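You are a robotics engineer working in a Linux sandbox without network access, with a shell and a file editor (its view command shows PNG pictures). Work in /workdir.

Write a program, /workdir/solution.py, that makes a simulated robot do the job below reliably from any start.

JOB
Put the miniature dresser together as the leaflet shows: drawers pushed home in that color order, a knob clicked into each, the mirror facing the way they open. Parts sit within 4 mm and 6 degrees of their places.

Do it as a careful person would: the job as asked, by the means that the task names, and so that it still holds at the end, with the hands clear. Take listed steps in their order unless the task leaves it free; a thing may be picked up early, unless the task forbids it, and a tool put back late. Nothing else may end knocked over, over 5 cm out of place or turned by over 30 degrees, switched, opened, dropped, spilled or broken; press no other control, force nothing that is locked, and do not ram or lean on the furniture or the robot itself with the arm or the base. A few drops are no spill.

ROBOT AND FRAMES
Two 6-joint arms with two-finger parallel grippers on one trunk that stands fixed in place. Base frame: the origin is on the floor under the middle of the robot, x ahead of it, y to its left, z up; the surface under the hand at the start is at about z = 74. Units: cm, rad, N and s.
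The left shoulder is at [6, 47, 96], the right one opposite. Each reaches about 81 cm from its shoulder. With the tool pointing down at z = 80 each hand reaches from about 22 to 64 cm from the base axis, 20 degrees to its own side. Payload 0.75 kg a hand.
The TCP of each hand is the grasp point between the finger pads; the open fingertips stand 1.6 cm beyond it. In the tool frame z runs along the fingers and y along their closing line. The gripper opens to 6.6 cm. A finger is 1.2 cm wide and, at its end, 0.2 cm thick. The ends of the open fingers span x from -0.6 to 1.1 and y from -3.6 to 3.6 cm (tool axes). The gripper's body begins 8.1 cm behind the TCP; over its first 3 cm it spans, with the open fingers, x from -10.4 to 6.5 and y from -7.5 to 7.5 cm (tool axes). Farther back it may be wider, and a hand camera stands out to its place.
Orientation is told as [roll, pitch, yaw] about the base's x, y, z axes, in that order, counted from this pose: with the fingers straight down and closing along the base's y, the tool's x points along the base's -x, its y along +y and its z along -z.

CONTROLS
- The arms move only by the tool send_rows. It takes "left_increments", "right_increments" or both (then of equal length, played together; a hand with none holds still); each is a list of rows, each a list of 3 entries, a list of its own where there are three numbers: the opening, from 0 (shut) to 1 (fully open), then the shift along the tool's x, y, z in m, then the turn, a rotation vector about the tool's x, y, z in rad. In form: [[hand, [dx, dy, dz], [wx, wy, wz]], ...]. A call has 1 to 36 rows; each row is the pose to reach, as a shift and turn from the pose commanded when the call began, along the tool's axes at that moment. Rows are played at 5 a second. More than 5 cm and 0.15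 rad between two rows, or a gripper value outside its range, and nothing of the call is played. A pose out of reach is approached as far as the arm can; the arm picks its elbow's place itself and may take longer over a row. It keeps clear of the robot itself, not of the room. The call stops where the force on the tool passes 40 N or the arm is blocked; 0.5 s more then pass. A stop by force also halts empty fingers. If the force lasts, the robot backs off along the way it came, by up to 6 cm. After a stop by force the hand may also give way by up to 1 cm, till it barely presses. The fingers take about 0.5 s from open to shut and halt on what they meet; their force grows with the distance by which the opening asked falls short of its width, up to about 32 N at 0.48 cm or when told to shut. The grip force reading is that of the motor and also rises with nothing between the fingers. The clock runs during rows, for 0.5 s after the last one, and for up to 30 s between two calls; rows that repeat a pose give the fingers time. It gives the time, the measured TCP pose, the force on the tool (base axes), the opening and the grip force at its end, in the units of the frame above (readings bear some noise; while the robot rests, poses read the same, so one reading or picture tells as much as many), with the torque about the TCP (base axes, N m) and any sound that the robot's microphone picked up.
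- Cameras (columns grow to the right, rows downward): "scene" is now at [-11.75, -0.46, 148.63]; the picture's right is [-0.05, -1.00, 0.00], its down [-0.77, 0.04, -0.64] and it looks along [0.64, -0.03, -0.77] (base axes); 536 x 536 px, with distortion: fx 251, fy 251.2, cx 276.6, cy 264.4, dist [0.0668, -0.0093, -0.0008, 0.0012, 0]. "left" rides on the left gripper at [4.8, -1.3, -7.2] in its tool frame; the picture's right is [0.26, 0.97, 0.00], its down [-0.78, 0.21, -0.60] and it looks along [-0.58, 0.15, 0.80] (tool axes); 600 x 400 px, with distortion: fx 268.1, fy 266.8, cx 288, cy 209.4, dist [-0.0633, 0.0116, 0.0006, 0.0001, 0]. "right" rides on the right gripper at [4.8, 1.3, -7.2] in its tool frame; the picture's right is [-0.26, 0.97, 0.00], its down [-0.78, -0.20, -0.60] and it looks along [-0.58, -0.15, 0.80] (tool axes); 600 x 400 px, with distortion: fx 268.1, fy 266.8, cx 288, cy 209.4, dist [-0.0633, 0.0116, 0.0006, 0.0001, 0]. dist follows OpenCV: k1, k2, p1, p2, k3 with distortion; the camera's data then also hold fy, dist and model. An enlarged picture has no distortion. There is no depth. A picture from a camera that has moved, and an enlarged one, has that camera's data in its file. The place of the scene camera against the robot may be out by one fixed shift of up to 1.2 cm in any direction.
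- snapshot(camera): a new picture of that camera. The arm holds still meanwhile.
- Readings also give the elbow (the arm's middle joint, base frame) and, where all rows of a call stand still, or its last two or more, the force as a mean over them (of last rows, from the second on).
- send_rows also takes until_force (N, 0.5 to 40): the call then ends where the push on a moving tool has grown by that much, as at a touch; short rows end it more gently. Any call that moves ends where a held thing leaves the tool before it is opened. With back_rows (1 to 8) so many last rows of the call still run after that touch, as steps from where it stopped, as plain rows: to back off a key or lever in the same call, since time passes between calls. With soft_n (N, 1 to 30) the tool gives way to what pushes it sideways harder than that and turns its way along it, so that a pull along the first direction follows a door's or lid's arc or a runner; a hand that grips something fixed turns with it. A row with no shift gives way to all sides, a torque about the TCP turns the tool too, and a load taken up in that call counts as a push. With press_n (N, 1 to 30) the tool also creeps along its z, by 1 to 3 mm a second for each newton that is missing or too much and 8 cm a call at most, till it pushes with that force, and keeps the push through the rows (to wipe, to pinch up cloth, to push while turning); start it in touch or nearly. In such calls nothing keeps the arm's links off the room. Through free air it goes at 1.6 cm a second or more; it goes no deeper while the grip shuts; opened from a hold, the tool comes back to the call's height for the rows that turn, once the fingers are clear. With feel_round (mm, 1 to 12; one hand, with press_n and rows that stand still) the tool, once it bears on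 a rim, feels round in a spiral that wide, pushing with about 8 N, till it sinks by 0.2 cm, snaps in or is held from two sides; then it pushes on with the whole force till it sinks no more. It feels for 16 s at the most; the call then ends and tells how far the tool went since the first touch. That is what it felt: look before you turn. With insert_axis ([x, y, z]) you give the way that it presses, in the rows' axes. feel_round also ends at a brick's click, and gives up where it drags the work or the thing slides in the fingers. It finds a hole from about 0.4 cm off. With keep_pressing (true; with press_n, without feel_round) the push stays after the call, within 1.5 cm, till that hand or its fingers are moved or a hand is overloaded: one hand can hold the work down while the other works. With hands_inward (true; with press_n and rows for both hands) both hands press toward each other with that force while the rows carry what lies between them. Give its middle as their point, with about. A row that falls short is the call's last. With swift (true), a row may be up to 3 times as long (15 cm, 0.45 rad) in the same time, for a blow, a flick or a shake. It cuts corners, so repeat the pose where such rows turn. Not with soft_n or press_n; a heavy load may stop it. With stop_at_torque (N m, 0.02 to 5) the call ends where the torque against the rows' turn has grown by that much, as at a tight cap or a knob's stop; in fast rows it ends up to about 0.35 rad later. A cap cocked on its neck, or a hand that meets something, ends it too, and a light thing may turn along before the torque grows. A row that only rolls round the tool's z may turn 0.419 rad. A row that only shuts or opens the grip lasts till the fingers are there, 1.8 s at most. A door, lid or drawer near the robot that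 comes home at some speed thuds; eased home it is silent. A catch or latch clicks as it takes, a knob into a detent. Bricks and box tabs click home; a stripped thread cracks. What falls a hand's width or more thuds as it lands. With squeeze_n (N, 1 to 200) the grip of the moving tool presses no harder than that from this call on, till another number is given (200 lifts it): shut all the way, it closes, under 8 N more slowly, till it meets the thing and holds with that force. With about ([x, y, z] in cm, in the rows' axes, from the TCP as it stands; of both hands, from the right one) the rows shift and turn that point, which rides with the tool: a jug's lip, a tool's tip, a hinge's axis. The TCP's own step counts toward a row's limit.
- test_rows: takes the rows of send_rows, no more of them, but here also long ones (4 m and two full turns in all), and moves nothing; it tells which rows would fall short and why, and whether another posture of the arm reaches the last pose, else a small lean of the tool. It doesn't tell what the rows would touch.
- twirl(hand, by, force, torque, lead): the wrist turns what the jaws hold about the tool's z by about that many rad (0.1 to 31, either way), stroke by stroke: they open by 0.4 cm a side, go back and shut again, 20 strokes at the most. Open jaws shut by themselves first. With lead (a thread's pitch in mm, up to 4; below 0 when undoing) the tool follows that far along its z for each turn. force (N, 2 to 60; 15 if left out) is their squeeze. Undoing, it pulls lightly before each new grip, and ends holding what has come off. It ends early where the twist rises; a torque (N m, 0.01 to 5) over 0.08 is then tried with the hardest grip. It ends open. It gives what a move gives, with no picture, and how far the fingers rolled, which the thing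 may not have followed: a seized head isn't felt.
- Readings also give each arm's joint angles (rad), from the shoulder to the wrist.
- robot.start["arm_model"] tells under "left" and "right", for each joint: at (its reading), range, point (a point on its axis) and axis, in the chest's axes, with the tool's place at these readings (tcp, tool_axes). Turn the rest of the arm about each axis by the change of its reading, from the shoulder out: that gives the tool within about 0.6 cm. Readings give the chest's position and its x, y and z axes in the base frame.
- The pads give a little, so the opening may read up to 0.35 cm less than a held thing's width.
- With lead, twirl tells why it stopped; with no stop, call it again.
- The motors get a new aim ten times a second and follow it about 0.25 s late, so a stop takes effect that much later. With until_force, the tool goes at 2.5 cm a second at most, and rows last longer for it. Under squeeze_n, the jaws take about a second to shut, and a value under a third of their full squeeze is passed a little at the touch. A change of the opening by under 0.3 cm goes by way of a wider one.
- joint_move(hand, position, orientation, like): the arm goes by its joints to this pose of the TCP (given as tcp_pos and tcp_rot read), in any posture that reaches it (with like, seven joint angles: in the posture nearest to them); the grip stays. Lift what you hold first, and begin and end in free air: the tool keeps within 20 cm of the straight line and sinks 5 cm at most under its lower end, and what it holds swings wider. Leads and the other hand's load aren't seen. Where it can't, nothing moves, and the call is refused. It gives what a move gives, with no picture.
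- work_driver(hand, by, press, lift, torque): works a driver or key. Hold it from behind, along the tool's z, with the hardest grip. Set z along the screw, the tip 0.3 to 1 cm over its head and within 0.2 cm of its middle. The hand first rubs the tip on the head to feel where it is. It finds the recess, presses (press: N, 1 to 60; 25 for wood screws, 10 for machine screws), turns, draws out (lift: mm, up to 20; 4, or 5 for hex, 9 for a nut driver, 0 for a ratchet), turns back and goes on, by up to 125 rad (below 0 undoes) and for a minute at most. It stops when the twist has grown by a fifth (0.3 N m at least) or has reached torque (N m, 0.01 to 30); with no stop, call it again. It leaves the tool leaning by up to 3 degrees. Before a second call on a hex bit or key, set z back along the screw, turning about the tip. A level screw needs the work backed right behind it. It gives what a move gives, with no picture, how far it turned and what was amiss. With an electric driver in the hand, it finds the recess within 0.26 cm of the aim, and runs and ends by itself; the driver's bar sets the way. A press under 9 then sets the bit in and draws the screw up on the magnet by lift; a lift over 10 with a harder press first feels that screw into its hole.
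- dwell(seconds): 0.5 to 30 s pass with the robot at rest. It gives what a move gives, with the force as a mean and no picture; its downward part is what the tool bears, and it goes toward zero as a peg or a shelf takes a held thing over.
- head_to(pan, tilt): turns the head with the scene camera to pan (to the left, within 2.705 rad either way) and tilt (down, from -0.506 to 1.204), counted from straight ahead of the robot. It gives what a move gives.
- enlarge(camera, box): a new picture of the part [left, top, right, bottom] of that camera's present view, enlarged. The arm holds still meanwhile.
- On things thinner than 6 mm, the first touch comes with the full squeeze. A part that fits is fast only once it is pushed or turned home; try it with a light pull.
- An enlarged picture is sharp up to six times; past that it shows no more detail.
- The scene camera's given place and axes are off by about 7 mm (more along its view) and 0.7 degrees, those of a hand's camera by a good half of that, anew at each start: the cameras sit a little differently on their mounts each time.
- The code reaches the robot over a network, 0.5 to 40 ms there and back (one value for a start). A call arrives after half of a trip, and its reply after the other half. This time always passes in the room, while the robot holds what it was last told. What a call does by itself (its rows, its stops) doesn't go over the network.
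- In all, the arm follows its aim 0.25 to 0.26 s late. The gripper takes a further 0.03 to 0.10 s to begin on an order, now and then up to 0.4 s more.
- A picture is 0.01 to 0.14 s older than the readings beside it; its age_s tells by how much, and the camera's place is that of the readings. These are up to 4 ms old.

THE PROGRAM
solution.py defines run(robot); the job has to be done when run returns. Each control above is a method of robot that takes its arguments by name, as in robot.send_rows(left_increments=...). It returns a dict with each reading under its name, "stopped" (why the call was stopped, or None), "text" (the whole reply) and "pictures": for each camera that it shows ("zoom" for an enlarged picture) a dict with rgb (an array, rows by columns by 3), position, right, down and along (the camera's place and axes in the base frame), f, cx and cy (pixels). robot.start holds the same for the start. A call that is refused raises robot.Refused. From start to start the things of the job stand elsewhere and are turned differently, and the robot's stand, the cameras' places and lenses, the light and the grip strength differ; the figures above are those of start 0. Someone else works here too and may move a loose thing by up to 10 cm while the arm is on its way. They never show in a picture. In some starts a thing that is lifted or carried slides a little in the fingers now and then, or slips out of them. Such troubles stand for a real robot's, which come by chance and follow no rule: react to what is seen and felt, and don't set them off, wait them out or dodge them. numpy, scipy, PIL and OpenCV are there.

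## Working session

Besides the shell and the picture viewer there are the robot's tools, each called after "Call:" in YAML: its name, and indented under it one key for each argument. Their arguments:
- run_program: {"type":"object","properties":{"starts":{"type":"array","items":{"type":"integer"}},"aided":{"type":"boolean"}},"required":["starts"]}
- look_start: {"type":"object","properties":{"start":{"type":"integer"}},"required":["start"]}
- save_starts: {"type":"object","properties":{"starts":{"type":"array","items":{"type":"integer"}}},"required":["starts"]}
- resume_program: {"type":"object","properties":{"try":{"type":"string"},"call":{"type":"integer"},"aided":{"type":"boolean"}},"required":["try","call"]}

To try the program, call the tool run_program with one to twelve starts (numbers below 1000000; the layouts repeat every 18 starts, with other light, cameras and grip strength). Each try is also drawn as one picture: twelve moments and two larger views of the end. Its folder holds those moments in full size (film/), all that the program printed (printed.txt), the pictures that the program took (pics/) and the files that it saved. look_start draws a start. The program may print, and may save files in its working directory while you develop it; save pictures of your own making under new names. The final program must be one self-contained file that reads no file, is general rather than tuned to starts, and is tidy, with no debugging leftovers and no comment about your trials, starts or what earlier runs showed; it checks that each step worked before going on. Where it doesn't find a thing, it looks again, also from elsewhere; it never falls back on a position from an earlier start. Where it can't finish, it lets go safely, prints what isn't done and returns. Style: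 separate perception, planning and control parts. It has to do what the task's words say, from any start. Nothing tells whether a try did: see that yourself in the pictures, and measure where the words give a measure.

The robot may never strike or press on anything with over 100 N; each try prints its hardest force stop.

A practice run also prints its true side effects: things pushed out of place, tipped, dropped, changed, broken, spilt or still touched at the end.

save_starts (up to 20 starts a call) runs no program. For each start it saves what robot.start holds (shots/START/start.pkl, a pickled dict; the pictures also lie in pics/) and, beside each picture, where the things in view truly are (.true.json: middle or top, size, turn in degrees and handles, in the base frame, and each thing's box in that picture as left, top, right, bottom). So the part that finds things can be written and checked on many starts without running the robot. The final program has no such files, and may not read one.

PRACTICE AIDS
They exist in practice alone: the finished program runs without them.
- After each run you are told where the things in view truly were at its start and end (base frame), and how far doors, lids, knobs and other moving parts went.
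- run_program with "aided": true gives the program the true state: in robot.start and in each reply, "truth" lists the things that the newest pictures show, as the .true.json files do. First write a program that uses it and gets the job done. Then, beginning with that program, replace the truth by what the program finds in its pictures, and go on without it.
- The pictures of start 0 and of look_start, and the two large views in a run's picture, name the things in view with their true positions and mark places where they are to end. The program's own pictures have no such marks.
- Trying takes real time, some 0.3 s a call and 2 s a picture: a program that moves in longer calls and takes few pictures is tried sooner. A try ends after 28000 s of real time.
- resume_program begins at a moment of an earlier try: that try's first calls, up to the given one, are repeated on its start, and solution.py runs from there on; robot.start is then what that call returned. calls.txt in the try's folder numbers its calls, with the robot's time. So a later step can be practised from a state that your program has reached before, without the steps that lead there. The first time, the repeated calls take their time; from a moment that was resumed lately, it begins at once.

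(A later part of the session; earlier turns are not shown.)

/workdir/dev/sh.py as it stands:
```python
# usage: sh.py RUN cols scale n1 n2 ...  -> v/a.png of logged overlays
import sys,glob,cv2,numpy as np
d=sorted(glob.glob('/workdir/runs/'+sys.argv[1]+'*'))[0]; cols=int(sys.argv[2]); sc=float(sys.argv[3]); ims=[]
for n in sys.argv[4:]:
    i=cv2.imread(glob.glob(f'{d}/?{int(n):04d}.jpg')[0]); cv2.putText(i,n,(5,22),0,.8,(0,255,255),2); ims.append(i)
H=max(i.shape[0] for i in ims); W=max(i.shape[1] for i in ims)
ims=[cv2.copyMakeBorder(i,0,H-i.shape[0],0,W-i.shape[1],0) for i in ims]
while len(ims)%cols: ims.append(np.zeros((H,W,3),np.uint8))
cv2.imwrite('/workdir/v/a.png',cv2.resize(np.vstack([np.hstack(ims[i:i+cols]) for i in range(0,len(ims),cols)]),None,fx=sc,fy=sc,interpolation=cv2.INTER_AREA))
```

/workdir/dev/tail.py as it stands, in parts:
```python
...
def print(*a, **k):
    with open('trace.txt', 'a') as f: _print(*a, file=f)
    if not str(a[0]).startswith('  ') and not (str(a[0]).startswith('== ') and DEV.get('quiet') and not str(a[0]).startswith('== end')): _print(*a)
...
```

```bash
cd /workdir && for s in 44 29; do echo "#### $s"; grep -E '^==|^fit|^lay|^stand|^get|FAIL|WIDE|STOP|plan|REACH|heard' runs/026_start$s/trace.txt | cut -c1-150; done; grep -B4 -A3 -E 'STOP' runs/025_start21/trace.txt | cut -c1-170;  for s in 44 29 22; do echo "## $s"; grep -A1 'fingers (0' runs/026_start$s/trace.txt | grep look | cut -c1-110; done
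```

```text
#### 44
== 0 get ready  #0 t=0 real=0
== 1 lay the carcass down  #31 t=58 real=98
   plan knob right last=True from [35. -5. 77.] along [-0.07  0.16 -0.98] to [ 38. -32.  78.] along [-0.16  0.07 -0.98] cam [ 0.91 -0.38 -0.17] 8.2s
   plan knob right last=True from [36. -1. 77.] along [ 0.12  0.12 -0.98] to [ 38. -37.  78.] along [-0.12  0.12 -0.99] cam [ 0.69 -0.7  -0.17] 5.8s
   plan knob right last=True from [40.  0. 77.] along [ 0.07  0.16 -0.98] to [ 33. -32.  78.] along [-0.16  0.06 -0.99] cam [ 0.91 -0.38 -0.17] 5.4s
   plan carcass right last=True from [ 47. -10.  86.] along [ 0.96  0.04 -0.26] to [ 36. -10.  83.] along [-0.28 -0.   -0.96] cam [-0.96 -0.    0.28] 
== 2 fit shelf 1  #130 t=201 real=336
   plan shelf right last=True from [ 41. -19.  83.] along [-0.   -0.17 -0.98] to [33. -5. 83.] along [-0.02  0.17 -0.98] cam [0.01 0.98 0.17] 0.1s
fit shelf 1: the shelf does not go home
== 2 fit shelf 1  #157 t=243 real=406 c50
   plan shelf right last=True from [ 27. -42. 110.] along [-0.02 -0.02 -1.  ] to [33. -4. 83.] along [ 0.    0.17 -0.98] cam [-0.01  0.98  0.17] 0.0s
   #182 look r FAIL hand 0.00 0.0 | shelf q0.00 0.00 0.0 | carcass q0.00 0.00 0.0  7.8s 
   #185 look r 0.82/286 0.85/551 hand 0.03 0.0 | shelf q0.64 1.53 21.5 | carcass q0.80 1.23 2.1  7.8s WIDE
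fit shelf 1: the shelf does not go home
== 2 fit shelf 1  #201 t=310 real=537 c51
   plan shelf right last=True from [ 27. -42. 110.] along [-0.02 -0.02 -1.  ] to [33. -6. 84.] along [ 0.04  0.5  -0.87] cam [0.01 0.87 0.5 ] 0.0s
   #212 look r 0.76/306 0.87/512 hand 0.07 0.3 | shelf q0.89 0.90 6.9 | carcass q0.76 0.01 0.2  6.8s WIDE
== 3 fit shelf 2  #236 t=359 real=617
   plan shelf right last=True from [ 47. -20.  83.] along [ 0.    0.17 -0.98] to [37. -6. 83.] along [-0.01  0.17 -0.98] cam [0.02 0.98 0.17] 0.1s
== 4 fit shelf 3  #267 t=401 real=686
   plan shelf right last=True from [ 53. -20.  83.] along [ 0.    0.17 -0.98] to [42. -6. 83.] along [-0.01  0.17 -0.98] cam [0.03 0.98 0.17] 0.1s
== 5 stand the carcass up  #298 t=442 real=753
   plan carcass right last=True from [ 35. -11.  83.] along [-0.28  0.01 -0.96] to [ 41. -10.  86.] along [ 0.97  0.   -0.26] cam [-0.26 -0.   -0.97] 
== 6 fit the top  #319 t=470 real=807
   plan top right last=False from [ 49. -35.  77.] along [ 0.16 -0.07 -0.98] to [ 47. -36.  77.] along [ 0.    0.17 -0.98] cam [0.   0.98 0.17] 4.9s
   plan top right last=True from [ 47. -35.  77.] along [ 0.   -0.5  -0.87] to [47. -5. 99.] along [-0.    0.5  -0.87] cam [-0.01  0.87  0.5 ] 1.0s
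   #343 STOP stopped in row 7 (right hand): the held thing left the tool; the commanded pose is now the measured one
fit the top: the right arm stopped: stopped in row 7 (right hand): the held thing left the tool; the commanded pose is now the measured one
== 6 fit the top  #343 t=518 real=875 c52
   plan top right last=True from [ 48. -34.  77.] along [-0.01 -0.5  -0.87] to [47. -5. 99.] along [-0.    0.5  -0.87] cam [-0.01  0.87  0.5 ] 1.3s
== 7 fit the cream drawer  #378 t=561 real=952
   plan cream left last=True from [50. 21. 84.] along [ 0.16 -0.07 -0.98] to [34. -4. 95.] along [ 0.99 -0.16 -0.  ] cam [ 0.16  0.99 -0.  ] 0.6s
== 8 fit the green drawer  #415 t=616 real=1047
   plan green left last=True from [36. 29. 84.] along [-0.5   0.01 -0.87] to [34. -3. 90.] along [ 0.87 -0.49  0.  ] cam [-0.49 -0.87  0.  ] 0.8s
== 9 fit the teal drawer  #456 t=685 real=1159
   plan teal left last=False from [48. 33. 84.] along [ 0.  0. -1.] to [49. 30. 84.] along [ 0.  0. -1.] cam [-0.5   0.87  0.  ] 0.6s
   plan teal left last=True from [49. 25. 80.] along [ 0.71  0.41 -0.57] to [38.  1. 87.] along [ 0.57  0.01 -0.82] cam [-0.82 -0.01 -0.57] 0.5s
== 10 fit the blue drawer  #510 t=765 real=1292
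   plan blue left last=False from [40. 11. 84.] along [-0.14 -0.1  -0.98] to [39. 18. 84.] along [-0.09  0.15 -0.98] cam [-0.49  0.85  0.17] 0.6s
   #517 STOP stopped in row 14 (left hand): the held thing left the tool; the commanded pose is now the measured one
fit the blue drawer: the left arm stopped: stopped in row 14 (left hand): the held thing left the tool; the commanded pose is now the measured one
== 10 fit the blue drawer  #517 t=778 real=1308 c53
   plan blue left last=False from [48. 20. 78.] along [-0.27 -0.42 -0.87] to [37. 26. 78.] along [ 0.25  0.43 -0.87] cam [-0.43 -0.75 -0.5 ] 0.3s
   plan blue left last=True from [38. 26. 78.] along [ 0.35  0.61 -0.71] to [39.  1. 82.] along [ 0.71  0.02 -0.71] cam [-0.71 -0.03 -0.71] 0.7s
== 11 fit the blue drawer's knob  #581 t=874 real=1467
   plan knob right last=True from [ 28. -29.  77.] along [-0.46  0.19 -0.87] to [39. -4. 81.] along [ 0.87  0.03 -0.5 ] cam [-0.5  -0.02 -0.87] 3.5s
   #599 look r FAIL hand 0.00 0.0 | knob q0.00 0.00 0.0 | carcass q0.00 0.00 0.0 | blue q0.00 0.00 0.0  11.5s 
fit the blue drawer's knob: the knob and its seat are not where they were thought to be
== 11 fit the blue drawer's knob  #599 t=902 real=1526 c54
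   plan knob right last=True from [ 27. -42. 110.] along [-0.02 -0.02 -1.  ] to [39. -4. 81.] along [ 0.85  0.03 -0.52] cam [-0.52 -0.02 -0.85] 0.2s
   #629 TEXT heard: snap
== 12 fit the teal drawer's knob  #641 t=969 real=1690
   plan knob right last=True from [ 39. -31.  78.] along [-0.32 -0.13 -0.94] to [39. -4. 86.] along [ 0.94  0.03 -0.35] cam [-0.35 -0.01 -0.94] 3.8s
   #678 TEXT heard: snap
== 13 fit the green drawer's knob  #690 t=1040 real=1852
   plan knob right last=True from [ 38. -37.  78.] along [-0.12  0.12 -0.99] to [39. -4. 90.] along [ 0.98  0.19 -0.  ] cam [ 0.19 -0.98 -0.  ] 4.7s
   #718 TEXT heard: snap
== 14 fit the cream drawer's knob  #730 t=1104 real=1972
   plan knob right last=True from [ 33. -32.  78.] along [-0.15  0.06 -0.99] to [39. -5. 94.] along [ 0.98  0.08 -0.16] cam [ 0.18 -0.37  0.91] 4.0s
   #754 TEXT heard: snap
== 15 fit the mirror  #766 t=1161 real=2086
   plan mirror right last=True from [ 35. -21.  81.] along [-0.    0.64 -0.77] to [ 47.  -5. 105.] along [-0.01  0.64 -0.77] cam [-0.01  0.77  0.64] 0
== end #792 t=1200 real=2160
#### 29
== 0 get ready  #0 t=0 real=0
== 1 lay the carcass down  #31 t=57 real=103
   plan carcass left last=False from [40.  6. 96.] along [ 0.5   0.03 -0.87] to [47.  1. 96.] along [ 0.   -0.5  -0.87] cam [-0.    0.87 -0.5 ] 1.0s
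   plan carcass left last=True from [38.  7. 86.] along [ 0.97 -0.   -0.26] to [40.  7. 83.] along [-0.28 -0.   -0.96] cam [-0.96 -0.    0.28] 0.2s
== 2 fit shelf 1  #73 t=118 real=211
   plan shelf right last=True from [ 46. -15.  83.] along [-0.    0.34 -0.94] to [37.  1. 83.] along [-0.01  0.34 -0.94] cam [0.01 0.94 0.34] 0.1s
== 3 fit shelf 2  #102 t=160 real=282
   plan shelf right last=True from [ 52. -16.  82.] along [-0.    0.5  -0.87] to [41.  1. 83.] along [-0.01  0.5  -0.87] cam [0.01 0.87 0.5 ] 0.1s
== 4 fit shelf 3  #133 t=206 real=363
   plan shelf right last=True from [ 58. -16.  82.] along [-0.    0.5  -0.87] to [46.  1. 83.] along [-0.02  0.5  -0.87] cam [0.   0.87 0.5 ] 0.1s
== 5 stand the carcass up  #175 t=266 real=473
   plan knob right last=True from [61. -8. 77.] along [ 0.46  0.19 -0.87] to [ 43. -32.  78.] along [ 0.2  -0.46 -0.87] cam [-0.33  0.8  -0.5 ] 7.3s
   plan carcass left last=True from [39.  7. 83.] along [-0.27 -0.   -0.96] to [41.  7. 86.] along [ 0.97  0.   -0.26] cam [-0.26 -0.   -0.97] 0.6s
== 6 fit the top  #220 t=326 real=583
   plan top right last=False from [ 56. -28.  77.] along [ 0. -0. -1.] to [ 49. -15.  78.] along [ 0.  0. -1.] cam [0. 1. 0.] 2.2s
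   plan top right last=True from [ 49. -16.  78.] along [-0.    0.64 -0.77] to [47. -0. 99.] along [-0.    0.64 -0.77] cam [-0.01  0.77  0.64] 0.2s
   #242 STOP stopped in row 4 (right hand): the held thing left the tool; the commanded pose is now the measured one
fit the top: the right arm stopped: stopped in row 4 (right hand): the held thing left the tool; the commanded pose is now the measured one
== 6 fit the top  #242 t=364 real=635 c50
   plan top right last=True from [ 49. -16.  78.] along [-0.03  0.77 -0.64] to [47.  0. 99.] along [-0.    0.77 -0.64] cam [ 0.01 -0.64 -0.77] 0.3s
== 7 fit the cream drawer  #276 t=405 real=708
   plan cream left last=True from [57. 15. 84.] along [ 0.48 -0.14 -0.86] to [35.  2. 94.] along [ 0.87 -0.49  0.  ] cam [-0.49 -0.87  0.  ] 0.8s
   #285 look l 0.84/376 0.88/711 hand 0.02 0.2 | cream q0.79 0.11 25.7 | carcass q0.87 0.03 0.1  10.5s WIDE
fit the cream drawer: the left arm cannot reach a pose
== 7 fit the cream drawer  #285 t=425 real=745 c51
   plan cream left last=False from [ 27.  40. 110.] along [ 0.04  0.02 -1.  ] to [33. 39. 84.] along [-0.01  0.83 -0.56] cam [0.01 0.56 0.83] 0.1s
   plan cream left last=True from [32. 40. 84.] along [ 0.    0.34 -0.94] to [34.  2. 94.] along [ 0.94 -0.33  0.  ] cam [-0.33 -0.94  0.  ] 1.0s
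== 8 fit the green drawer  #345 t=521 real=913
   plan green left last=True from [46. 30. 84.] along [ 0.19 -0.46 -0.87] to [35.  2. 90.] along [ 0.87 -0.49 -0.  ] cam [-0.49 -0.87  0.  ] 1.2s
fit the green drawer: the green slipped out of the fingers
== 8 fit the green drawer  #351 t=532 real=928 c52
   plan green left last=True from [47. 30. 84.] along [ 0.2  -0.46 -0.87] to [35.  2. 90.] along [ 0.87 -0.49 -0.  ] cam [-0.49 -0.87  0.  ] 1.2s
== 9 fit the teal drawer  #397 t=621 real=1081
   plan teal left last=False from [59. 27. 83.] along [ 0.19 -0.24 -0.95] to [49. 30. 83.] along [-0.27  0.14 -0.95] cam [-0.44  0.86  0.25] 1.0s
   plan teal left last=True from [44. 34. 80.] along [ 0.71  0.41 -0.57] to [39. -4. 87.] along [ 0.57  0.   -0.82] cam [-0.82 -0.01 -0.57] 1.7s
   #423 look l 0.76/419 0.73/217 hand 0.07 0.2 | teal q0.80 0.65 9.8 | carcass q0.79 0.85 1.8  4.4s WIDE
== 10 fit the blue drawer  #452 t=715 real=1235
   plan blue left last=False from [41. 16. 84.] along [-0.04 -0.17 -0.98] to [37. 28. 84.] along [-0.15  0.09 -0.98] cam [-0.85  0.49  0.17] 0.5s
   #459 STOP stopped in row 9 (left hand): the held thing left the tool; the commanded pose is now the measured one
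fit the blue drawer: the left arm stopped: stopped in row 9 (left hand): the held thing left the tool; the commanded pose is now the measured one
== 10 fit the blue drawer  #459 t=726 real=1250 c53
   plan blue left last=False from [46. 32. 85.] along [-0.14 -0.68 -0.72] to [42. 33. 83.] along [ 0.35 -0.61 -0.71] cam [ 0.35 -0.61  0.71] 0.5s
   plan blue left last=True from [46. 23. 79.] along [ 0.61  0.36 -0.71] to [39.  6. 82.] along [ 0.71  0.02 -0.71] cam [-0.71 -0.03 -0.71] 0.5s
== 11 fit the blue drawer's knob  #525 t=838 real=1425
   plan knob right last=True from [ 34. -12.  77.] along [ 0.71 -0.29 -0.64] to [39.  1. 81.] along [ 0.64  0.01 -0.77] cam [0.76 0.01 0.64] 3.5s
   #543 look r 0.86/353 0.64/521 hand 0.12 0.1 | knob q0.83 0.01 0.3 | carcass q0.75 0.13 0.3 | blue q0.91 0.02 0.2  5.5s WIDE
   #553 TEXT heard: snap
== 12 fit the teal drawer's knob  #565 t=903 real=1549
   plan knob right last=True from [ 34. -26.  77.] along [-0.35  0.35 -0.87] to [39.  1. 85.] along [ 0.87  0.01 -0.5 ] cam [0.5  0.01 0.87] 2.3s
   #589 TEXT heard: snap
== 13 fit the green drawer's knob  #601 t=960 real=1660
   plan knob right last=True from [ 43. -32.  78.] along [-0.13  0.13 -0.98] to [39.  1. 90.] along [ 0.98  0.17 -0.07] cam [ 0.18 -0.91  0.38] 6.6s
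   #625 TEXT heard: snap
== 14 fit the cream drawer's knob  #637 t=1019 real=1780
   plan knob right last=True from [ 62. -21.  77.] along [ 0.34  0.   -0.94] to [39.  1. 94.] along [ 0.94  0.13 -0.32] cam [ 0.34 -0.36  0.87] 2.4s
   #662 TEXT heard: snap
== 15 fit the mirror  #674 t=1079 real=1893
   plan mirror right last=True from [ 40. -16.  81.] along [-0.01  0.77 -0.64] to [ 48.   0. 105.] along [ 0.    0.77 -0.64] cam [0.01 0.64 0.77] 0.3s
== end #702 t=1119 real=1971
   #313 survey missing [] moved [] 3.5s
== 9 fit the teal drawer  #313 t=500 real=846
   plan teal left last=True from [49.  4. 82.] along [ 0.51 -0.37 -0.78] to [36. -7. 85.] along [ 0.79 -0.48 -0.38] cam [-0.43 -0.88  0.22] 0.7s
   #315 look l 0.88/236 hand 0.05 0.4 | teal q0.88 0.03 0.1  1.9s 
   #317 STOP stopped in row 1 (left hand): the held thing left the tool; the commanded pose is now the measured one
   #317 fingers (0,) -> 0.00
fit the teal drawer: the fingers missed the teal
== 9 fit the teal drawer  #317 t=511 real=860 c50
## 44
   #42 look r 0.84/257 0.91/412 hand 0.04 0.3 | knob q0.79 0.09 0.5 | holder q0.89 0.01 0.1  2.7s 
   #70 look r 0.84/329 0.91/503 hand 0.03 0.4 | knob q0.80 0.12 0.3 | holder q0.87 0.03 0.1  4.1s 
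   #92 look r 0.89/343 0.91/423 hand 0.04 0.2 | knob q0.79 0.02 0.3 | holder q0.95 0.05 0.3  3.6s 
   #117 look r 0.70/357 0.86/528 hand 0.14 0.4 | carcass q0.79 0.14 0.6  3.1s 
   #139 look r 0.83/272 0.87/575 hand 0.03 0.2 | shelf q0.87 0.07 0.4 | carcass q0.78 0.01 0.1  4.9s 
   #245 look r 0.87/284 0.87/597 hand 0.07 0.2 | shelf q0.87 0.01 0.2 | carcass q0.81 0.02 0.1  3.6s 
   #276 look r 0.82/328 0.87/567 hand 0.03 0.2 | shelf q0.91 0.02 0.2 | carcass q0.78 0.05 0.1  4.3s 
   #306 look r 0.85/120 0.89/405 hand 0.08 0.4 | carcass q0.84 0.28 1.1  5.2s 
   #328 look r 0.73/291 hand 0.16 0.4 | top q0.82 0.05 0.2  1.6s 
   #361 look r 0.87/215 0.90/442 hand 0.10 0.1 | top q0.90 0.55 3.2 | carcass q0.83 0.05 0.1  3.5s 
   #387 look l 0.87/216 0.89/675 hand 0.14 0.3 | cream q0.84 0.07 0.5 | carcass q0.88 0.03 0.2  3.1s 
   #425 look l 0.87/311 0.86/744 hand 0.10 0.4 | green q0.77 0.02 0.6 | carcass q0.87 0.07 0.2  2.8s 
   #464 look l 0.94/93 hand 0.07 0.2 | teal q0.94 0.04 0.5  1.3s 
   #484 look l 0.87/248 0.82/494 hand 0.06 0.1 | teal q0.85 0.06 0.2 | carcass q0.89 0.07 0.3  3.4s 
   #534 look l 0.89/136 hand 0.00 0.0 | blue q0.86 0.00 0.2  1.9s 
   #551 look l 0.82/156 0.79/581 hand 0.11 0.3 | blue q0.79 0.04 0.4 | carcass q0.82 0.12 0.3  3.8s 
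   #590 look l 0.92/171 hand 0.11 0.2 | carcass q0.89 0.10 0.3  2.6s 
   #596 look r 0.79/359 0.71/536 hand 0.08 0.2 | knob q0.68 0.12 0.6 | carcass q0.78 0.08 0.6 | blue q0.81 0.0
   #619 look r 0.80/355 0.72/558 hand 0.09 0.3 | knob q0.56 0.03 0.2 | carcass q0.71 0.16 0.8 | blue q0.56 0.0
   #650 look l 0.91/181 hand 0.09 0.1 | carcass q0.88 0.12 0.1  2.1s 
   #656 look r 0.77/456 0.70/457 hand 0.16 0.7 | knob q0.58 0.18 1.0 | carcass q0.81 0.17 0.6 | teal q0.86 0.1
   #699 look l 0.94/173 hand 0.11 0.2 | carcass q0.89 0.03 0.1  1.6s 
   #705 look r 0.75/501 0.74/561 hand 0.14 0.3 | knob q0.70 0.19 0.1 | carcass q0.76 0.08 0.5 | green q0.88 0.
   #739 look l 0.90/187 hand 0.06 0.1 | carcass q0.89 0.09 0.1  2.2s 
   #745 look r 0.79/374 0.74/307 hand 0.16 0.4 | knob q0.71 0.40 1.2 | carcass q0.82 0.20 0.6 | cream q0.83 0.
   #775 look r 0.89/93 0.83/791 hand 0.06 0.1 | mirror q0.60 0.16 0.7 | carcass q0.83 0.08 0.2  4.9s 
## 29
   #39 look l 0.78/146 0.87/768 hand 0.04 0.3 | carcass q0.75 0.20 0.5  3.8s 
   #60 look l 0.84/156 0.83/654 hand 0.09 0.3 | carcass q0.78 0.15 0.8  3.3s 
   #82 look r 0.85/350 0.82/683 hand 0.16 0.1 | shelf q0.86 0.06 0.2 | carcass q0.77 0.02 0.1  3.3s 
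   #111 look r 0.82/388 0.83/655 hand 0.16 0.1 | shelf q0.88 0.04 0.1 | carcass q0.78 0.03 0.1  4.4s 
   #142 look r 0.79/358 0.86/701 hand 0.12 0.2 | shelf q0.89 0.27 0.3 | carcass q0.82 0.02 0.0  3.4s 
   #184 look r 0.92/285 0.87/361 hand 0.07 0.1 | knob q0.74 0.13 0.4 | holder q0.94 0.01 0.1  3.5s 
   #207 look l 0.80/294 0.86/556 hand 0.06 0.2 | carcass q0.78 0.49 1.9  4.1s 
   #228 look r 0.76/324 hand 0.07 0.4 | top q0.79 0.04 0.2  1.7s 
   #259 look r 0.89/155 0.89/508 hand 0.09 0.3 | top q0.82 0.02 0.3 | carcass q0.78 0.03 0.1  4.8s 
   #285 look l 0.84/376 0.88/711 hand 0.02 0.2 | cream q0.79 0.11 25.7 | carcass q0.87 0.03 0.1  10.5s WIDE
   #314 look l 0.82/377 0.90/676 hand 0.06 0.1 | cream q0.79 0.06 1.0 | carcass q0.86 0.03 0.1  3.7s 
   #370 look l 0.79/429 0.84/766 hand 0.09 0.1 | green q0.78 0.08 0.8 | carcass q0.78 0.12 0.4  3.0s 
   #405 look l 0.95/135 hand 0.06 0.4 | teal q0.95 0.03 1.5  1.4s 
   #423 look l 0.76/419 0.73/217 hand 0.07 0.2 | teal q0.80 0.65 9.8 | carcass q0.79 0.85 1.8  4.4s WIDE
   #475 look l 0.94/89 hand 0.05 0.1 | blue q0.94 0.05 0.4  1.8s 
   #493 look l 0.77/125 0.73/696 hand 0.06 0.2 | blue q0.79 0.06 0.5 | carcass q0.59 0.03 0.2  4.0s 
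   #534 look l 0.94/180 hand 0.15 0.2 | carcass q0.90 0.16 0.0  2.0s 
   #540 look r 0.88/352 0.64/575 hand 0.21 0.8 | knob q0.88 0.41 1.9 | carcass q0.74 0.07 0.4 | blue q0.94 0.1
   #574 look l 0.96/159 hand 0.12 0.2 | carcass q0.91 0.07 0.0  2.4s 
   #580 look r 0.84/519 0.67/661 hand 0.22 0.6 | knob q0.80 0.06 0.3 | carcass q0.76 0.13 0.5 | teal q0.87 0.0
   #610 look l 0.94/167 hand 0.09 0.2 | carcass q0.91 0.07 0.1  2.0s 
   #616 look r 0.78/511 0.69/702 hand 0.21 0.3 | knob q0.68 0.09 0.2 | carcass q0.74 0.10 0.3 | green q0.80 0.
   #647 look l 0.93/181 hand 0.14 0.2 | carcass q0.90 0.14 0.0  2.2s 
   #653 look r 0.76/379 0.79/362 hand 0.09 0.3 | knob q0.83 0.10 0.3 | carcass q0.85 0.15 0.4 | cream q0.91 0.
   #683 look r 0.91/73 0.78/824 hand 0.08 0.1 | mirror q0.61 0.70 2.8 | carcass q0.79 0.08 0.2  4.4s 
## 22
   #41 look l 0.87/151 hand 0.02 0.0 | cream q0.85 0.10 0.4  1.3s 
   #58 look r 0.88/305 0.91/432 hand 0.10 0.4 | knob q0.83 0.07 0.6 | holder q0.91 0.01 0.1  3.8s 
   #82 look r 0.89/257 0.92/438 hand 0.11 0.8 | knob q0.82 0.05 0.2 | holder q0.92 0.02 0.1  4.3s 
   #109 look l 0.86/348 0.82/392 hand 0.10 0.1 | carcass q0.76 0.22 0.6  2.8s 
   #131 look l 0.85/233 0.84/543 hand 0.04 0.1 | carcass q0.81 0.18 1.0  3.6s 
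   #153 look r 0.84/298 0.83/523 hand 0.14 0.2 | shelf q0.83 0.05 0.1 | carcass q0.77 0.04 0.1  4.4s 
   #180 look r 0.80/343 0.83/509 hand 0.12 0.2 | shelf q0.82 0.05 0.2 | carcass q0.81 0.04 0.1  3.1s 
   #213 look r 0.83/329 0.86/471 hand 0.04 0.2 | shelf q0.86 0.07 0.1 | carcass q0.81 0.04 0.0  2.5s 
   #241 look l 0.88/267 0.84/421 hand 0.07 0.3 | carcass q0.81 0.54 1.9  4.9s 
   #263 look r 0.79/334 hand 0.21 0.7 | top q0.85 0.10 0.4  1.9s 
   #281 look r 0.89/201 0.88/380 hand 0.15 0.1 | top q0.90 0.03 0.2 | carcass q0.84 0.15 0.4  2.7s 
   #308 look l 0.82/358 0.88/619 hand 0.07 0.2 | cream q0.85 0.05 0.7 | carcass q0.85 0.09 0.2  3.4s 
   #345 look l 0.84/372 0.84/701 hand 0.08 0.1 | green q0.89 0.06 0.3 | carcass q0.78 0.19 0.6  3.8s 
   #384 look l 0.82/378 0.76/244 hand 0.10 0.3 | teal q0.81 0.05 0.4 | carcass q0.83 0.26 0.8  3.6s 
   #422 look r 0.75/373 0.76/589 hand 0.20 0.3 | blue q0.84 0.11 0.5 | carcass q0.68 0.06 0.5  3.5s 
   #457 look l 0.93/183 hand 0.09 0.2 | carcass q0.91 0.06 0.3  2.7s 
   #463 look r 0.74/352 0.69/720 hand 0.08 0.4 | knob q0.43 0.08 0.5 | carcass q0.65 0.17 0.4 | blue q0.52 0.1
   #503 look l 0.94/184 hand 0.08 0.1 | carcass q0.91 0.08 0.1  2.1s 
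   #509 look r 0.85/438 0.71/650 hand 0.04 0.6 | knob q0.83 0.28 0.4 | carcass q0.76 0.22 0.6 | teal q0.86 0.0
   #539 look l 0.94/163 hand 0.05 0.0 | carcass q0.91 0.11 0.1  2.3s 
   #545 look r 0.80/513 0.73/708 hand 0.17 1.1 | knob q0.61 0.02 0.8 | carcass q0.68 0.17 0.4 | green q0.88 0.
   #576 look l 0.91/184 hand 0.19 0.2 | carcass q0.91 0.13 0.2  2.5s 
   #582 look r 0.75/424 0.81/380 hand 0.18 0.6 | knob q0.85 0.32 0.5 | carcass q0.83 0.18 0.5 | cream q0.91 0.
   #612 look r 0.89/75 0.82/828 hand 0.15 0.3 | mirror q0.63 0.16 1.1 | carcass q0.81 0.10 0.3  4.3s 
```

```bash
cd /workdir && sed -n '/== 1 lay/,/c51/p' runs/026_start33/trace.txt | cut -c1-200; echo; sed -n '/== 2 fit shelf 1  #130/,/== 3 fit/p' runs/026_start44/trace.txt | cut -c1-130 | grep -v 'survey'
```

```text
== 1 lay the carcass down  #32 t=70 real=106
   plan blue left last=True from [37. -0. 84.] along [-0.1  -0.14 -0.98] to [30. 18. 84.] along [ 0.    0.17 -0.98] cam [0.   0.98 0.17] 0.8s
   #34 look l 0.88/363 hand 0.06 0.3 | blue q0.79 0.01 0.0  2.1s 
   #37 fingers (0,) -> 3.98
   #40 look l 0.87/308 hand 0.11 0.4 | blue q0.78 0.04 0.7  1.8s 
   #42 fingers (5.8,) -> 5.78
   #44 look l 0.86/333 hand 0.04 0.1 | blue q0.75 0.16 0.1  1.7s 
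   #48 survey missing [] moved [] 4.5s
   plan carcass left last=False from [48.  3. 96.] along [ 0.03 -0.5  -0.87] to [35. -2. 96.] along [ 0.43 -0.25 -0.87] cam [-0.75  0.43 -0.5 ] 0.8s
   #50 look l 0.87/286 hand 0.07 0.2 | carcass q0.80 0.05 0.1  2.0s 
   #53 fingers (0,) -> 0.46
   #56 look l 0.85/418 0.83/452 hand 0.09 0.1 | carcass q0.74 0.20 0.5  3.4s 
   #59 look l 0.85/455 0.82/417 hand 0.02 0.1 | carcass q0.73 0.02 0.0  2.2s 
   #62 fingers (2.6,) -> 2.56
   #65 look l 0.86/490 0.84/440 hand 0.03 0.0 | carcass q0.76 0.19 0.4  2.7s 
   #69 survey missing [] moved [] 2.9s
   plan carcass left last=True from [44.  3. 90.] along [-0.5  -0.87  0.  ] to [44.  8. 83.] along [-0.02 -0.   -1.  ] cam [-1.   -0.    0.02] 0.5s
   #71 look l 0.85/127 hand 0.11 0.1 | carcass q0.72 0.05 0.0  2.7s 
   #74 fingers (0,) -> 0.86
   #78 look l 0.80/273 0.68/583 hand 0.05 0.3 | carcass q0.60 0.79 1.1  2.7s 
   #81 look l 0.87/280 0.75/589 hand 0.03 0.2 | carcass q0.74 0.41 1.3  5.3s 
   #84 fingers (3.0,) -> 2.98
   #87 look l FAIL hand 0.00 0.0 | carcass q0.00 0.00 0.0  7.2s 
lay the carcass down: the carcass is not where it was thought to be
== 2 fit shelf 1  #87 t=148 real=240 c50
   #94 survey missing ['carcass'] moved [] 33.6s
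== 1 lay the carcass down  #94 t=157 real=281 c51
== 1 lay the carcass down  #127 t=395 real=734 c52
   #133 survey missing ['carcass'] moved [] 36.3s
   #136 survey missing ['carcass'] moved [] 50.2s
   #138 look l 0.69/247 hand 0.03 0.1  1.9s 
   #140 look l 0.85/267 hand 0.09 0.3  1.7s 
   #142 look l 0.89/216 hand 0.05 0.2  1.5s 
   #144 look l 0.73/323 hand 0.06 0.2  2.1s 
   #146 look l 0.81/293 hand 0.06 0.3  1.6s 
   #148 look l 0.86/181 hand 0.09 0.1  1.8s 
   #151 look r 0.84/205 hand 0.05 0.5  1.5s 
   #153 look r 0.84/297 hand 0.07 0.3  1.5s 
   #155 look r 0.91/162 hand 0.11 0.1  1.3s 
   #157 look r 0.79/545 hand 0.11 0.3  1.5s 
   #159 look r 0.82/459 hand 0.03 0.1  1.6s 
   #161 look r 0.82/247 hand 0.07 0.1  1.5s 
lay the carcass down: the carcass is not to be found
== 1 lay the carcass down  #161 t=608 real=1134 c53
   #167 survey missing ['carcass'] moved [] 36.3s
   #170 survey missing ['carcass'] moved [] 49.1s
   #172 look l 0.71/234 hand 0.03 0.1  1.2s 
   #174 look l 0.86/273 hand 0.06 0.2  1.7s 
   #176 look l 0.89/215 hand 0.04 0.1  0.9s 
   #178 look l 0.73/323 hand 0.06 0.3  1.4s 
   #180 look l 0.81/292 hand 0.10 0.2  1.1s 
   #182 look l 0.86/178 hand 0.07 0.1  1.5s 
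   #185 look r 0.83/211 hand 0.05 0.3  1.5s 
lay the carcass down: no way to move the carcass
== 1 lay the carcass down  #185 t=755 real=1427 c54
   #191 survey missing ['carcass'] moved [] 42.9s
   #194 survey missing ['carcass'] moved [] 53.9s
   #196 look l 0.70/243 hand 0.04 0.2  1.9s 
   #198 look l 0.86/279 hand 0.07 0.3  1.2s 
   #200 look l 0.87/219 hand 0.10 0.2  1.3s 
   #202 look l 0.74/323 hand 0.05 0.2  1.5s 
   #204 look l 0.79/299 hand 0.06 0.1  1.8s 
   #206 look l 0.85/180 hand 0.10 0.1  1.1s 
   #209 look r 0.84/204 hand 0.04 0.3  1.3s 
   #211 look r 0.85/296 hand 0.04 0.2  1.9s 
   #213 look r 0.89/161 hand 0.12 0.0  1.2s 
   #215 look r 0.79/551 hand 0.13 0.2  1.6s 
   #217 look r 0.81/463 hand 0.05 0.1  1.3s 
   #219 look r 0.83/240 hand 0.09 0.2  1.4s 
lay the carcass down: the carcass is not to be found
== 1 lay the carcass down  #219 t=982 real=1860 c55
   #225 survey missing ['carcass'] moved [] 32.8s
   #228 survey missing ['carcass'] moved [] 52.8s
   #230 look l 0.73/238 hand 0.05 0.3  1.2s 
   #232 look l 0.87/274 hand 0.09 0.2  1.7s 
   #234 look l 0.86/208 hand 0.08 0.2  1.4s 
   #236 look l 0.74/318 hand 0.06 0.3  1.3s 
   #238 look l 0.81/287 hand 0.09 0.3  1.2s 
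   #240 look l 0.84/178 hand 0.10 0.2  1.2s 
   #243 look r 0.85/209 hand 0.05 0.3  1.2s 
   #245 look r 0.85/295 hand 0.04 0.3  1.2s 
   #247 look r 0.91/162 hand 0.12 0.0  1.1s 
   #249 look r 0.80/535 hand 0.14 0.2  1.2s 
   #251 look r 0.82/461 hand 0.04 0.1  1.4s 
   #253 look r 0.82/235 hand 0.08 0.2  1.9s 
lay the carcass down: the carcass is not to be found
== 1 lay the carcass down  #253 t=1192 real=2245 c56
   #259 survey missing ['carcass'] moved [] 32.0s
   #262 survey missing ['carcass'] moved [] 50.2s
   #264 look l 0.71/243 hand 0.02 0.2  1.2s 
   #266 look l 0.85/279 hand 0.08 0.2  1.7s 
   #268 look l 0.84/219 hand 0.07 0.2  1.2s 
   #270 look l 0.73/322 hand 0.06 0.3  1.4s 
   #272 look l 0.78/288 hand 0.07 0.2  1.4s 
   #274 look l 0.85/176 hand 0.07 0.1  1.1s 
   #277 look r 0.85/206 hand 0.03 0.4  1.9s 
   #279 look r 0.84/300 hand 0.06 0.3  1.1s 
   #281 look r 0.90/162 hand 0.11 0.1  1.2s 
   #283 look r 0.81/537 hand 0.11 0.2  1.4s 
   #285 look r 0.82/462 hand 0.01 0.1  1.3s 
   #287 look r 0.83/231 hand 0.07 0.1  1.2s 
lay the carcass down: the carcass is not to be found
   #293 survey missing ['carcass'] moved [] 26.6s
Not done: lay the carcass down; fit shelf 1; fit shelf 2; fit shelf 3; stand the carcass up; fit the top; fit the cream drawer; fit the green drawer; fit the teal drawer; fit the blue drawer; fit the 
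== end #293 t=1410 real=2631

== 2 fit shelf 1  #130 t=201 real=336
   plan shelf right last=True from [ 41. -19.  83.] along [-0.   -0.17 -0.98] to [33. -5. 83.] along [-0.02  0.17 -0.98] cam [0.01
   #132 look r 0.82/249 hand 0.07 0.3 | shelf q0.92 0.07 0.2  2.1s 
   #135 fingers (0,) -> 0.38
   #139 look r 0.83/272 0.87/575 hand 0.03 0.2 | shelf q0.87 0.07 0.4 | carcass q0.78 0.01 0.1  4.9s 
        seen [ 0.01  0.06 10.79  0.16  0.7   0.19]
   #140 guide [-0.18  0.01 10.21  0.06  2.42  0.11] [-6.8, -11.4, -1.4] w0.38
   #142 look r 0.86/270 0.87/588 hand 0.01 0.1 | shelf q0.85 0.01 0.1 | carcass q0.79 0.02 0.0  3.1s 
        seen [-0.18  0.01 10.21  0.04  2.36  0.07]
   #143 guide [-0.24 -0.08  9.69 -0.05  2.59  0.05] [1.9, 0.3, 3.2] w0.38
   #144 guide [-0.18  0.08 10.27  0.05  2.59 -0.05] [1.1, 0.0, -5.8] w0.38
   #145 guide [-0.05  0.06  9.86 -0.13  2.19  0.22] [-2.0, -3.3, 5.4] w0.38
   #146 guide [-0.38  0.02 10.25  0.24  2.62 -0.19] [-0.7, 0.9, -6.7] w0.38
   #147 guide [-0.16 -0.13  9.87 -0.11  2.36  0.1 ] [0.8, 0.4, 6.5] w0.38
   #148 guide [-0.31  0.03 10.43 -0.11  2.47  0.03] [3.3, 3.4, -3.2] w0.38
   #149 guide [-0.4   0.08  9.57 -0.04  2.63  0.05] [-1.4, -4.9, 2.4] w0.38
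   #151 guide [0.08 0.11 7.42 0.12 0.02 0.22] [1.8, 5.4, 2.1] w0.38
   #153 look r 0.80/235 0.84/525 hand 0.02 0.0 | shelf q0.57 0.16 0.8 | carcass q0.78 0.24 0.0  2.5s 
        seen [-0.12  0.06  7.24  0.52 -0.05 -0.49]
   #154 guide [ 0.22 -0.17  0.52 -0.19 -0.35  0.03] [0.9, 0.7, 16.6] w0.40
   #155 guide [ 0.24 -0.16  0.53 -0.13 -0.47 -0.01] [2.6, 2.1, 9.7] w0.38
   #157 look r 0.85/118 0.87/479 hand 0.03 0.1 | shelf q0.67 0.07 0.8 | carcass q0.79 0.09 0.0  2.7s 
        seen [ 0.19 -0.03  0.49  0.6  -0.75  0.08]
fit shelf 1: the shelf does not go home
== 2 fit shelf 1  #157 t=243 real=406 c50
   plan shelf right last=True from [ 27. -42. 110.] along [-0.02 -0.02 -1.  ] to [33. -4. 83.] along [ 0.    0.17 -0.98] cam [-0.0
   #168 look r 0.79/280 0.85/574 hand 0.04 0.2 | shelf q0.59 0.10 1.5 | carcass q0.77 0.01 0.0  2.9s 
        seen [ 0.25  0.25 11.06  0.96 -0.96  0.3 ]
   #169 guide [-0.16  0.06 10.34 -0.03  2.38 -0.11] [-5.5, -9.1, -0.8] w0.38
   #171 look r 0.77/273 0.85/582 hand 0.03 0.1 | shelf q0.55 0.02 0.3 | carcass q0.76 0.01 0.0  3.8s 
        seen [-0.17  0.09 10.38  0.31  2.24  0.04]
   #172 guide [ 0.33  0.02 10.06 -0.23  1.63  0.32] [2.3, 3.8, 6.7] w0.38
   #173 guide [-0.57 -0.09 10.16  0.22  2.81 -0.28] [-0.5, 0.8, -5.1] w0.38
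   #174 guide [-0.25 -0.22  9.88 -0.26  2.03  0.02] [0.8, 2.2, 6.0] w0.38
   #175 guide [-0.44  0.11 10.25  0.04  2.59  0.05] [1.6, 1.1, -5.3] w0.38
   #176 guide [-0.32  0.12  9.77 -0.32  2.31 -0.05] [-1.2, -3.5, 3.6] w0.38
   #177 guide [-0.32  0.03 10.3  -0.14  2.53 -0.04] [-0.6, 0.9, -5.2] w0.38
   #178 guide [-0.11 -0.06  9.77 -0.43  2.02 -0.06] [1.7, 2.1, 5.4] w0.38
   #180 guide [ 0.83  0.1   8.48 -0.4  -1.19  0.17] [0.1, 3.4, 8.0] w0.38
   #182 look r FAIL hand 0.00 0.0 | shelf q0.00 0.00 0.0 | carcass q0.00 0.00 0.0  7.8s 
   #183 guide [-0.07 -0.12 10.83 -0.08  0.11 -0.13] [0.8, 0.2, -6.2] w0.38
   #185 look r 0.82/286 0.85/551 hand 0.03 0.0 | shelf q0.64 1.53 21.5 | carcass q0.80 1.23 2.1  7.8s WIDE
        seen [-2.22 -0.03 10.52  0.09 21.5  -2.71]
   #186 guide [-0.12 -0.05 10.3  -0.2   2.43 -0.05] [5.7, 10.5, -0.6] w0.38
   #188 look r 0.76/307 0.86/508 hand 0.06 0.3 | shelf q0.68 0.01 0.3 | carcass q0.77 0.00 0.0  2.8s 
        seen [-0.1  -0.06 10.25 -0.16  2.41 -0.26]
   #189 guide [-0.16 -0.12  9.72 -0.3   2.28 -0.15] [1.3, 2.1, 3.3] w0.38
   #190 guide [-0.18  0.05 10.33  0.08  2.45 -0.22] [0.6, -1.0, -6.9] w0.38
   #191 guide [0.01 0.06 9.68 0.08 2.2  0.03] [1.3, 0.3, 4.8] w0.38
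   #192 guide [-0.42 -0.08 10.27  0.18  2.37 -0.55] [0.6, 2.6, -4.6] w0.38
   #193 guide [-0.2  -0.02  9.73 -0.07  2.13 -0.16] [1.3, 0.4, 4.4] w0.38
   #195 guide [-0.03  0.02  7.59 -0.09 -0.13 -0.  ] [0.4, 3.0, 3.9] w0.38
   #197 look r 0.76/298 0.87/523 hand 0.03 0.3 | shelf q0.74 0.04 0.5 | carcass q0.78 0.21 0.5  2.5s 
        seen [-0.07  0.25  7.63  0.05  0.19 -0.14]
   #198 guide [ 0.43 -0.22  0.53 -0.34 -1.05 -0.1 ] [-2.5, -5.3, 14.1] w0.40
   #199 guide [ 0.4  -0.2   0.54 -0.25 -0.93 -0.51] [2.0, -1.0, 6.7] w0.40
   #201 look r 0.80/179 0.88/444 hand 0.05 0.1 | shelf q0.70 0.09 0.7 | carcass q0.80 0.23 0.0  3.2s 
        seen [ 0.1  -0.07  0.56  0.07 -1.3  -0.08]
fit shelf 1: the shelf does not go home
== 2 fit shelf 1  #201 t=310 real=537 c51
   plan shelf right last=True from [ 27. -42. 110.] along [-0.02 -0.02 -1.  ] to [33. -6. 84.] along [ 0.04  0.5  -0.87] cam [0.01
   #212 look r 0.76/306 0.87/512 hand 0.07 0.3 | shelf q0.89 0.90 6.9 | carcass q0.76 0.01 0.2  6.8s WIDE
        seen [ 1.17 -0.22 10.37 -2.76 -6.27  0.37]
   #213 guide [-0.23  0.   10.18  0.07  2.34 -0.39] [-5.2, -9.4, -1.8] w0.38
   #215 look r 0.82/290 0.86/509 hand 0.03 0.1 | shelf q0.87 0.02 0.2 | carcass q0.77 0.01 0.0  2.7s 
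        seen [-0.22 -0.02 10.14  0.05  2.44 -0.59]
   #216 guide [-0.31  0.12  9.49  0.19  2.71  0.03] [-2.1, -1.9, 2.2] w0.38
   #217 guide [-0.16 -0.07 10.27  0.07  2.67 -0.08] [-0.1, -0.2, -5.9] w0.38
   #218 guide [ 0.07 -0.08  9.62  0.01  2.2   0.09] [-0.3, 1.2, 3.9] w0.38
   #219 guide [-0.34 -0.09 10.18  0.08  2.42 -0.41] [-0.1, -0.9, -5.9] w0.38
   #220 guide [-0.33 -0.03  9.45  0.04  2.53  0.09] [-0.3, -1.6, 2.4] w0.38
   #221 guide [-0.18  0.   10.02  0.09  2.53 -0.19] [0.5, -0.9, -6.1] w0.38
   #222 guide [-0.04 -0.05  9.5   0.04  2.42  0.03] [0.8, -1.1, 3.2] w0.38
   #224 guide [ 0.19 -0.06  7.32 -0.01 -0.07 -0.05] [2.9, 4.9, 3.0] w0.38
   #226 look r 0.84/273 0.87/491 hand 0.01 0.0 | shelf q0.87 0.03 0.6 | carcass q0.78 0.21 0.1  2.3s 
        seen [-0.1   0.    7.31 -0.27  0.56 -0.09]
   #227 guide [ 0.21 -0.16  0.06 -0.54 -0.6   0.19] [1.7, -0.2, 9.6] w0.38
   #228 guide [ 0.07 -0.02  0.11  0.04 -0.06 -0.25] [-4.3, -7.8, 0.7] w0.38
   #230 look r 0.81/172 0.86/463 hand 0.03 0.2 | shelf q0.84 0.03 0.4 | carcass q0.78 0.07 0.0  2.3s 
        seen [ 0.01  0.03  0.1   0.21  0.3  -0.3 ]
   #231 fingers (2.2,) -> 2.18
== 3 fit shelf 2  #236 t=359 real=617
```

```bash
cd /workdir && python dev/sh.py 026_start33 1 0.8 69 94 && cp v/a.png v/b.png && python dev/sh.py 026_start33 2 0.7 78 81 87 && python -c "
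import cv2,numpy as np
a=cv2.imread('/workdir/v/a.png');b=cv2.imread('/workdir/v/b.png');W=1400
f=lambda i:cv2.resize(i,(W,i.shape[0]*W//i.shape[1]),interpolation=cv2.INTER_AREA)
cv2.imwrite('/workdir/v/a.png',np.vstack([f(a),f(b)]));print(np.vstack([f(a),f(b)]).shape)"
```

```text
(2003, 1400, 3)
```

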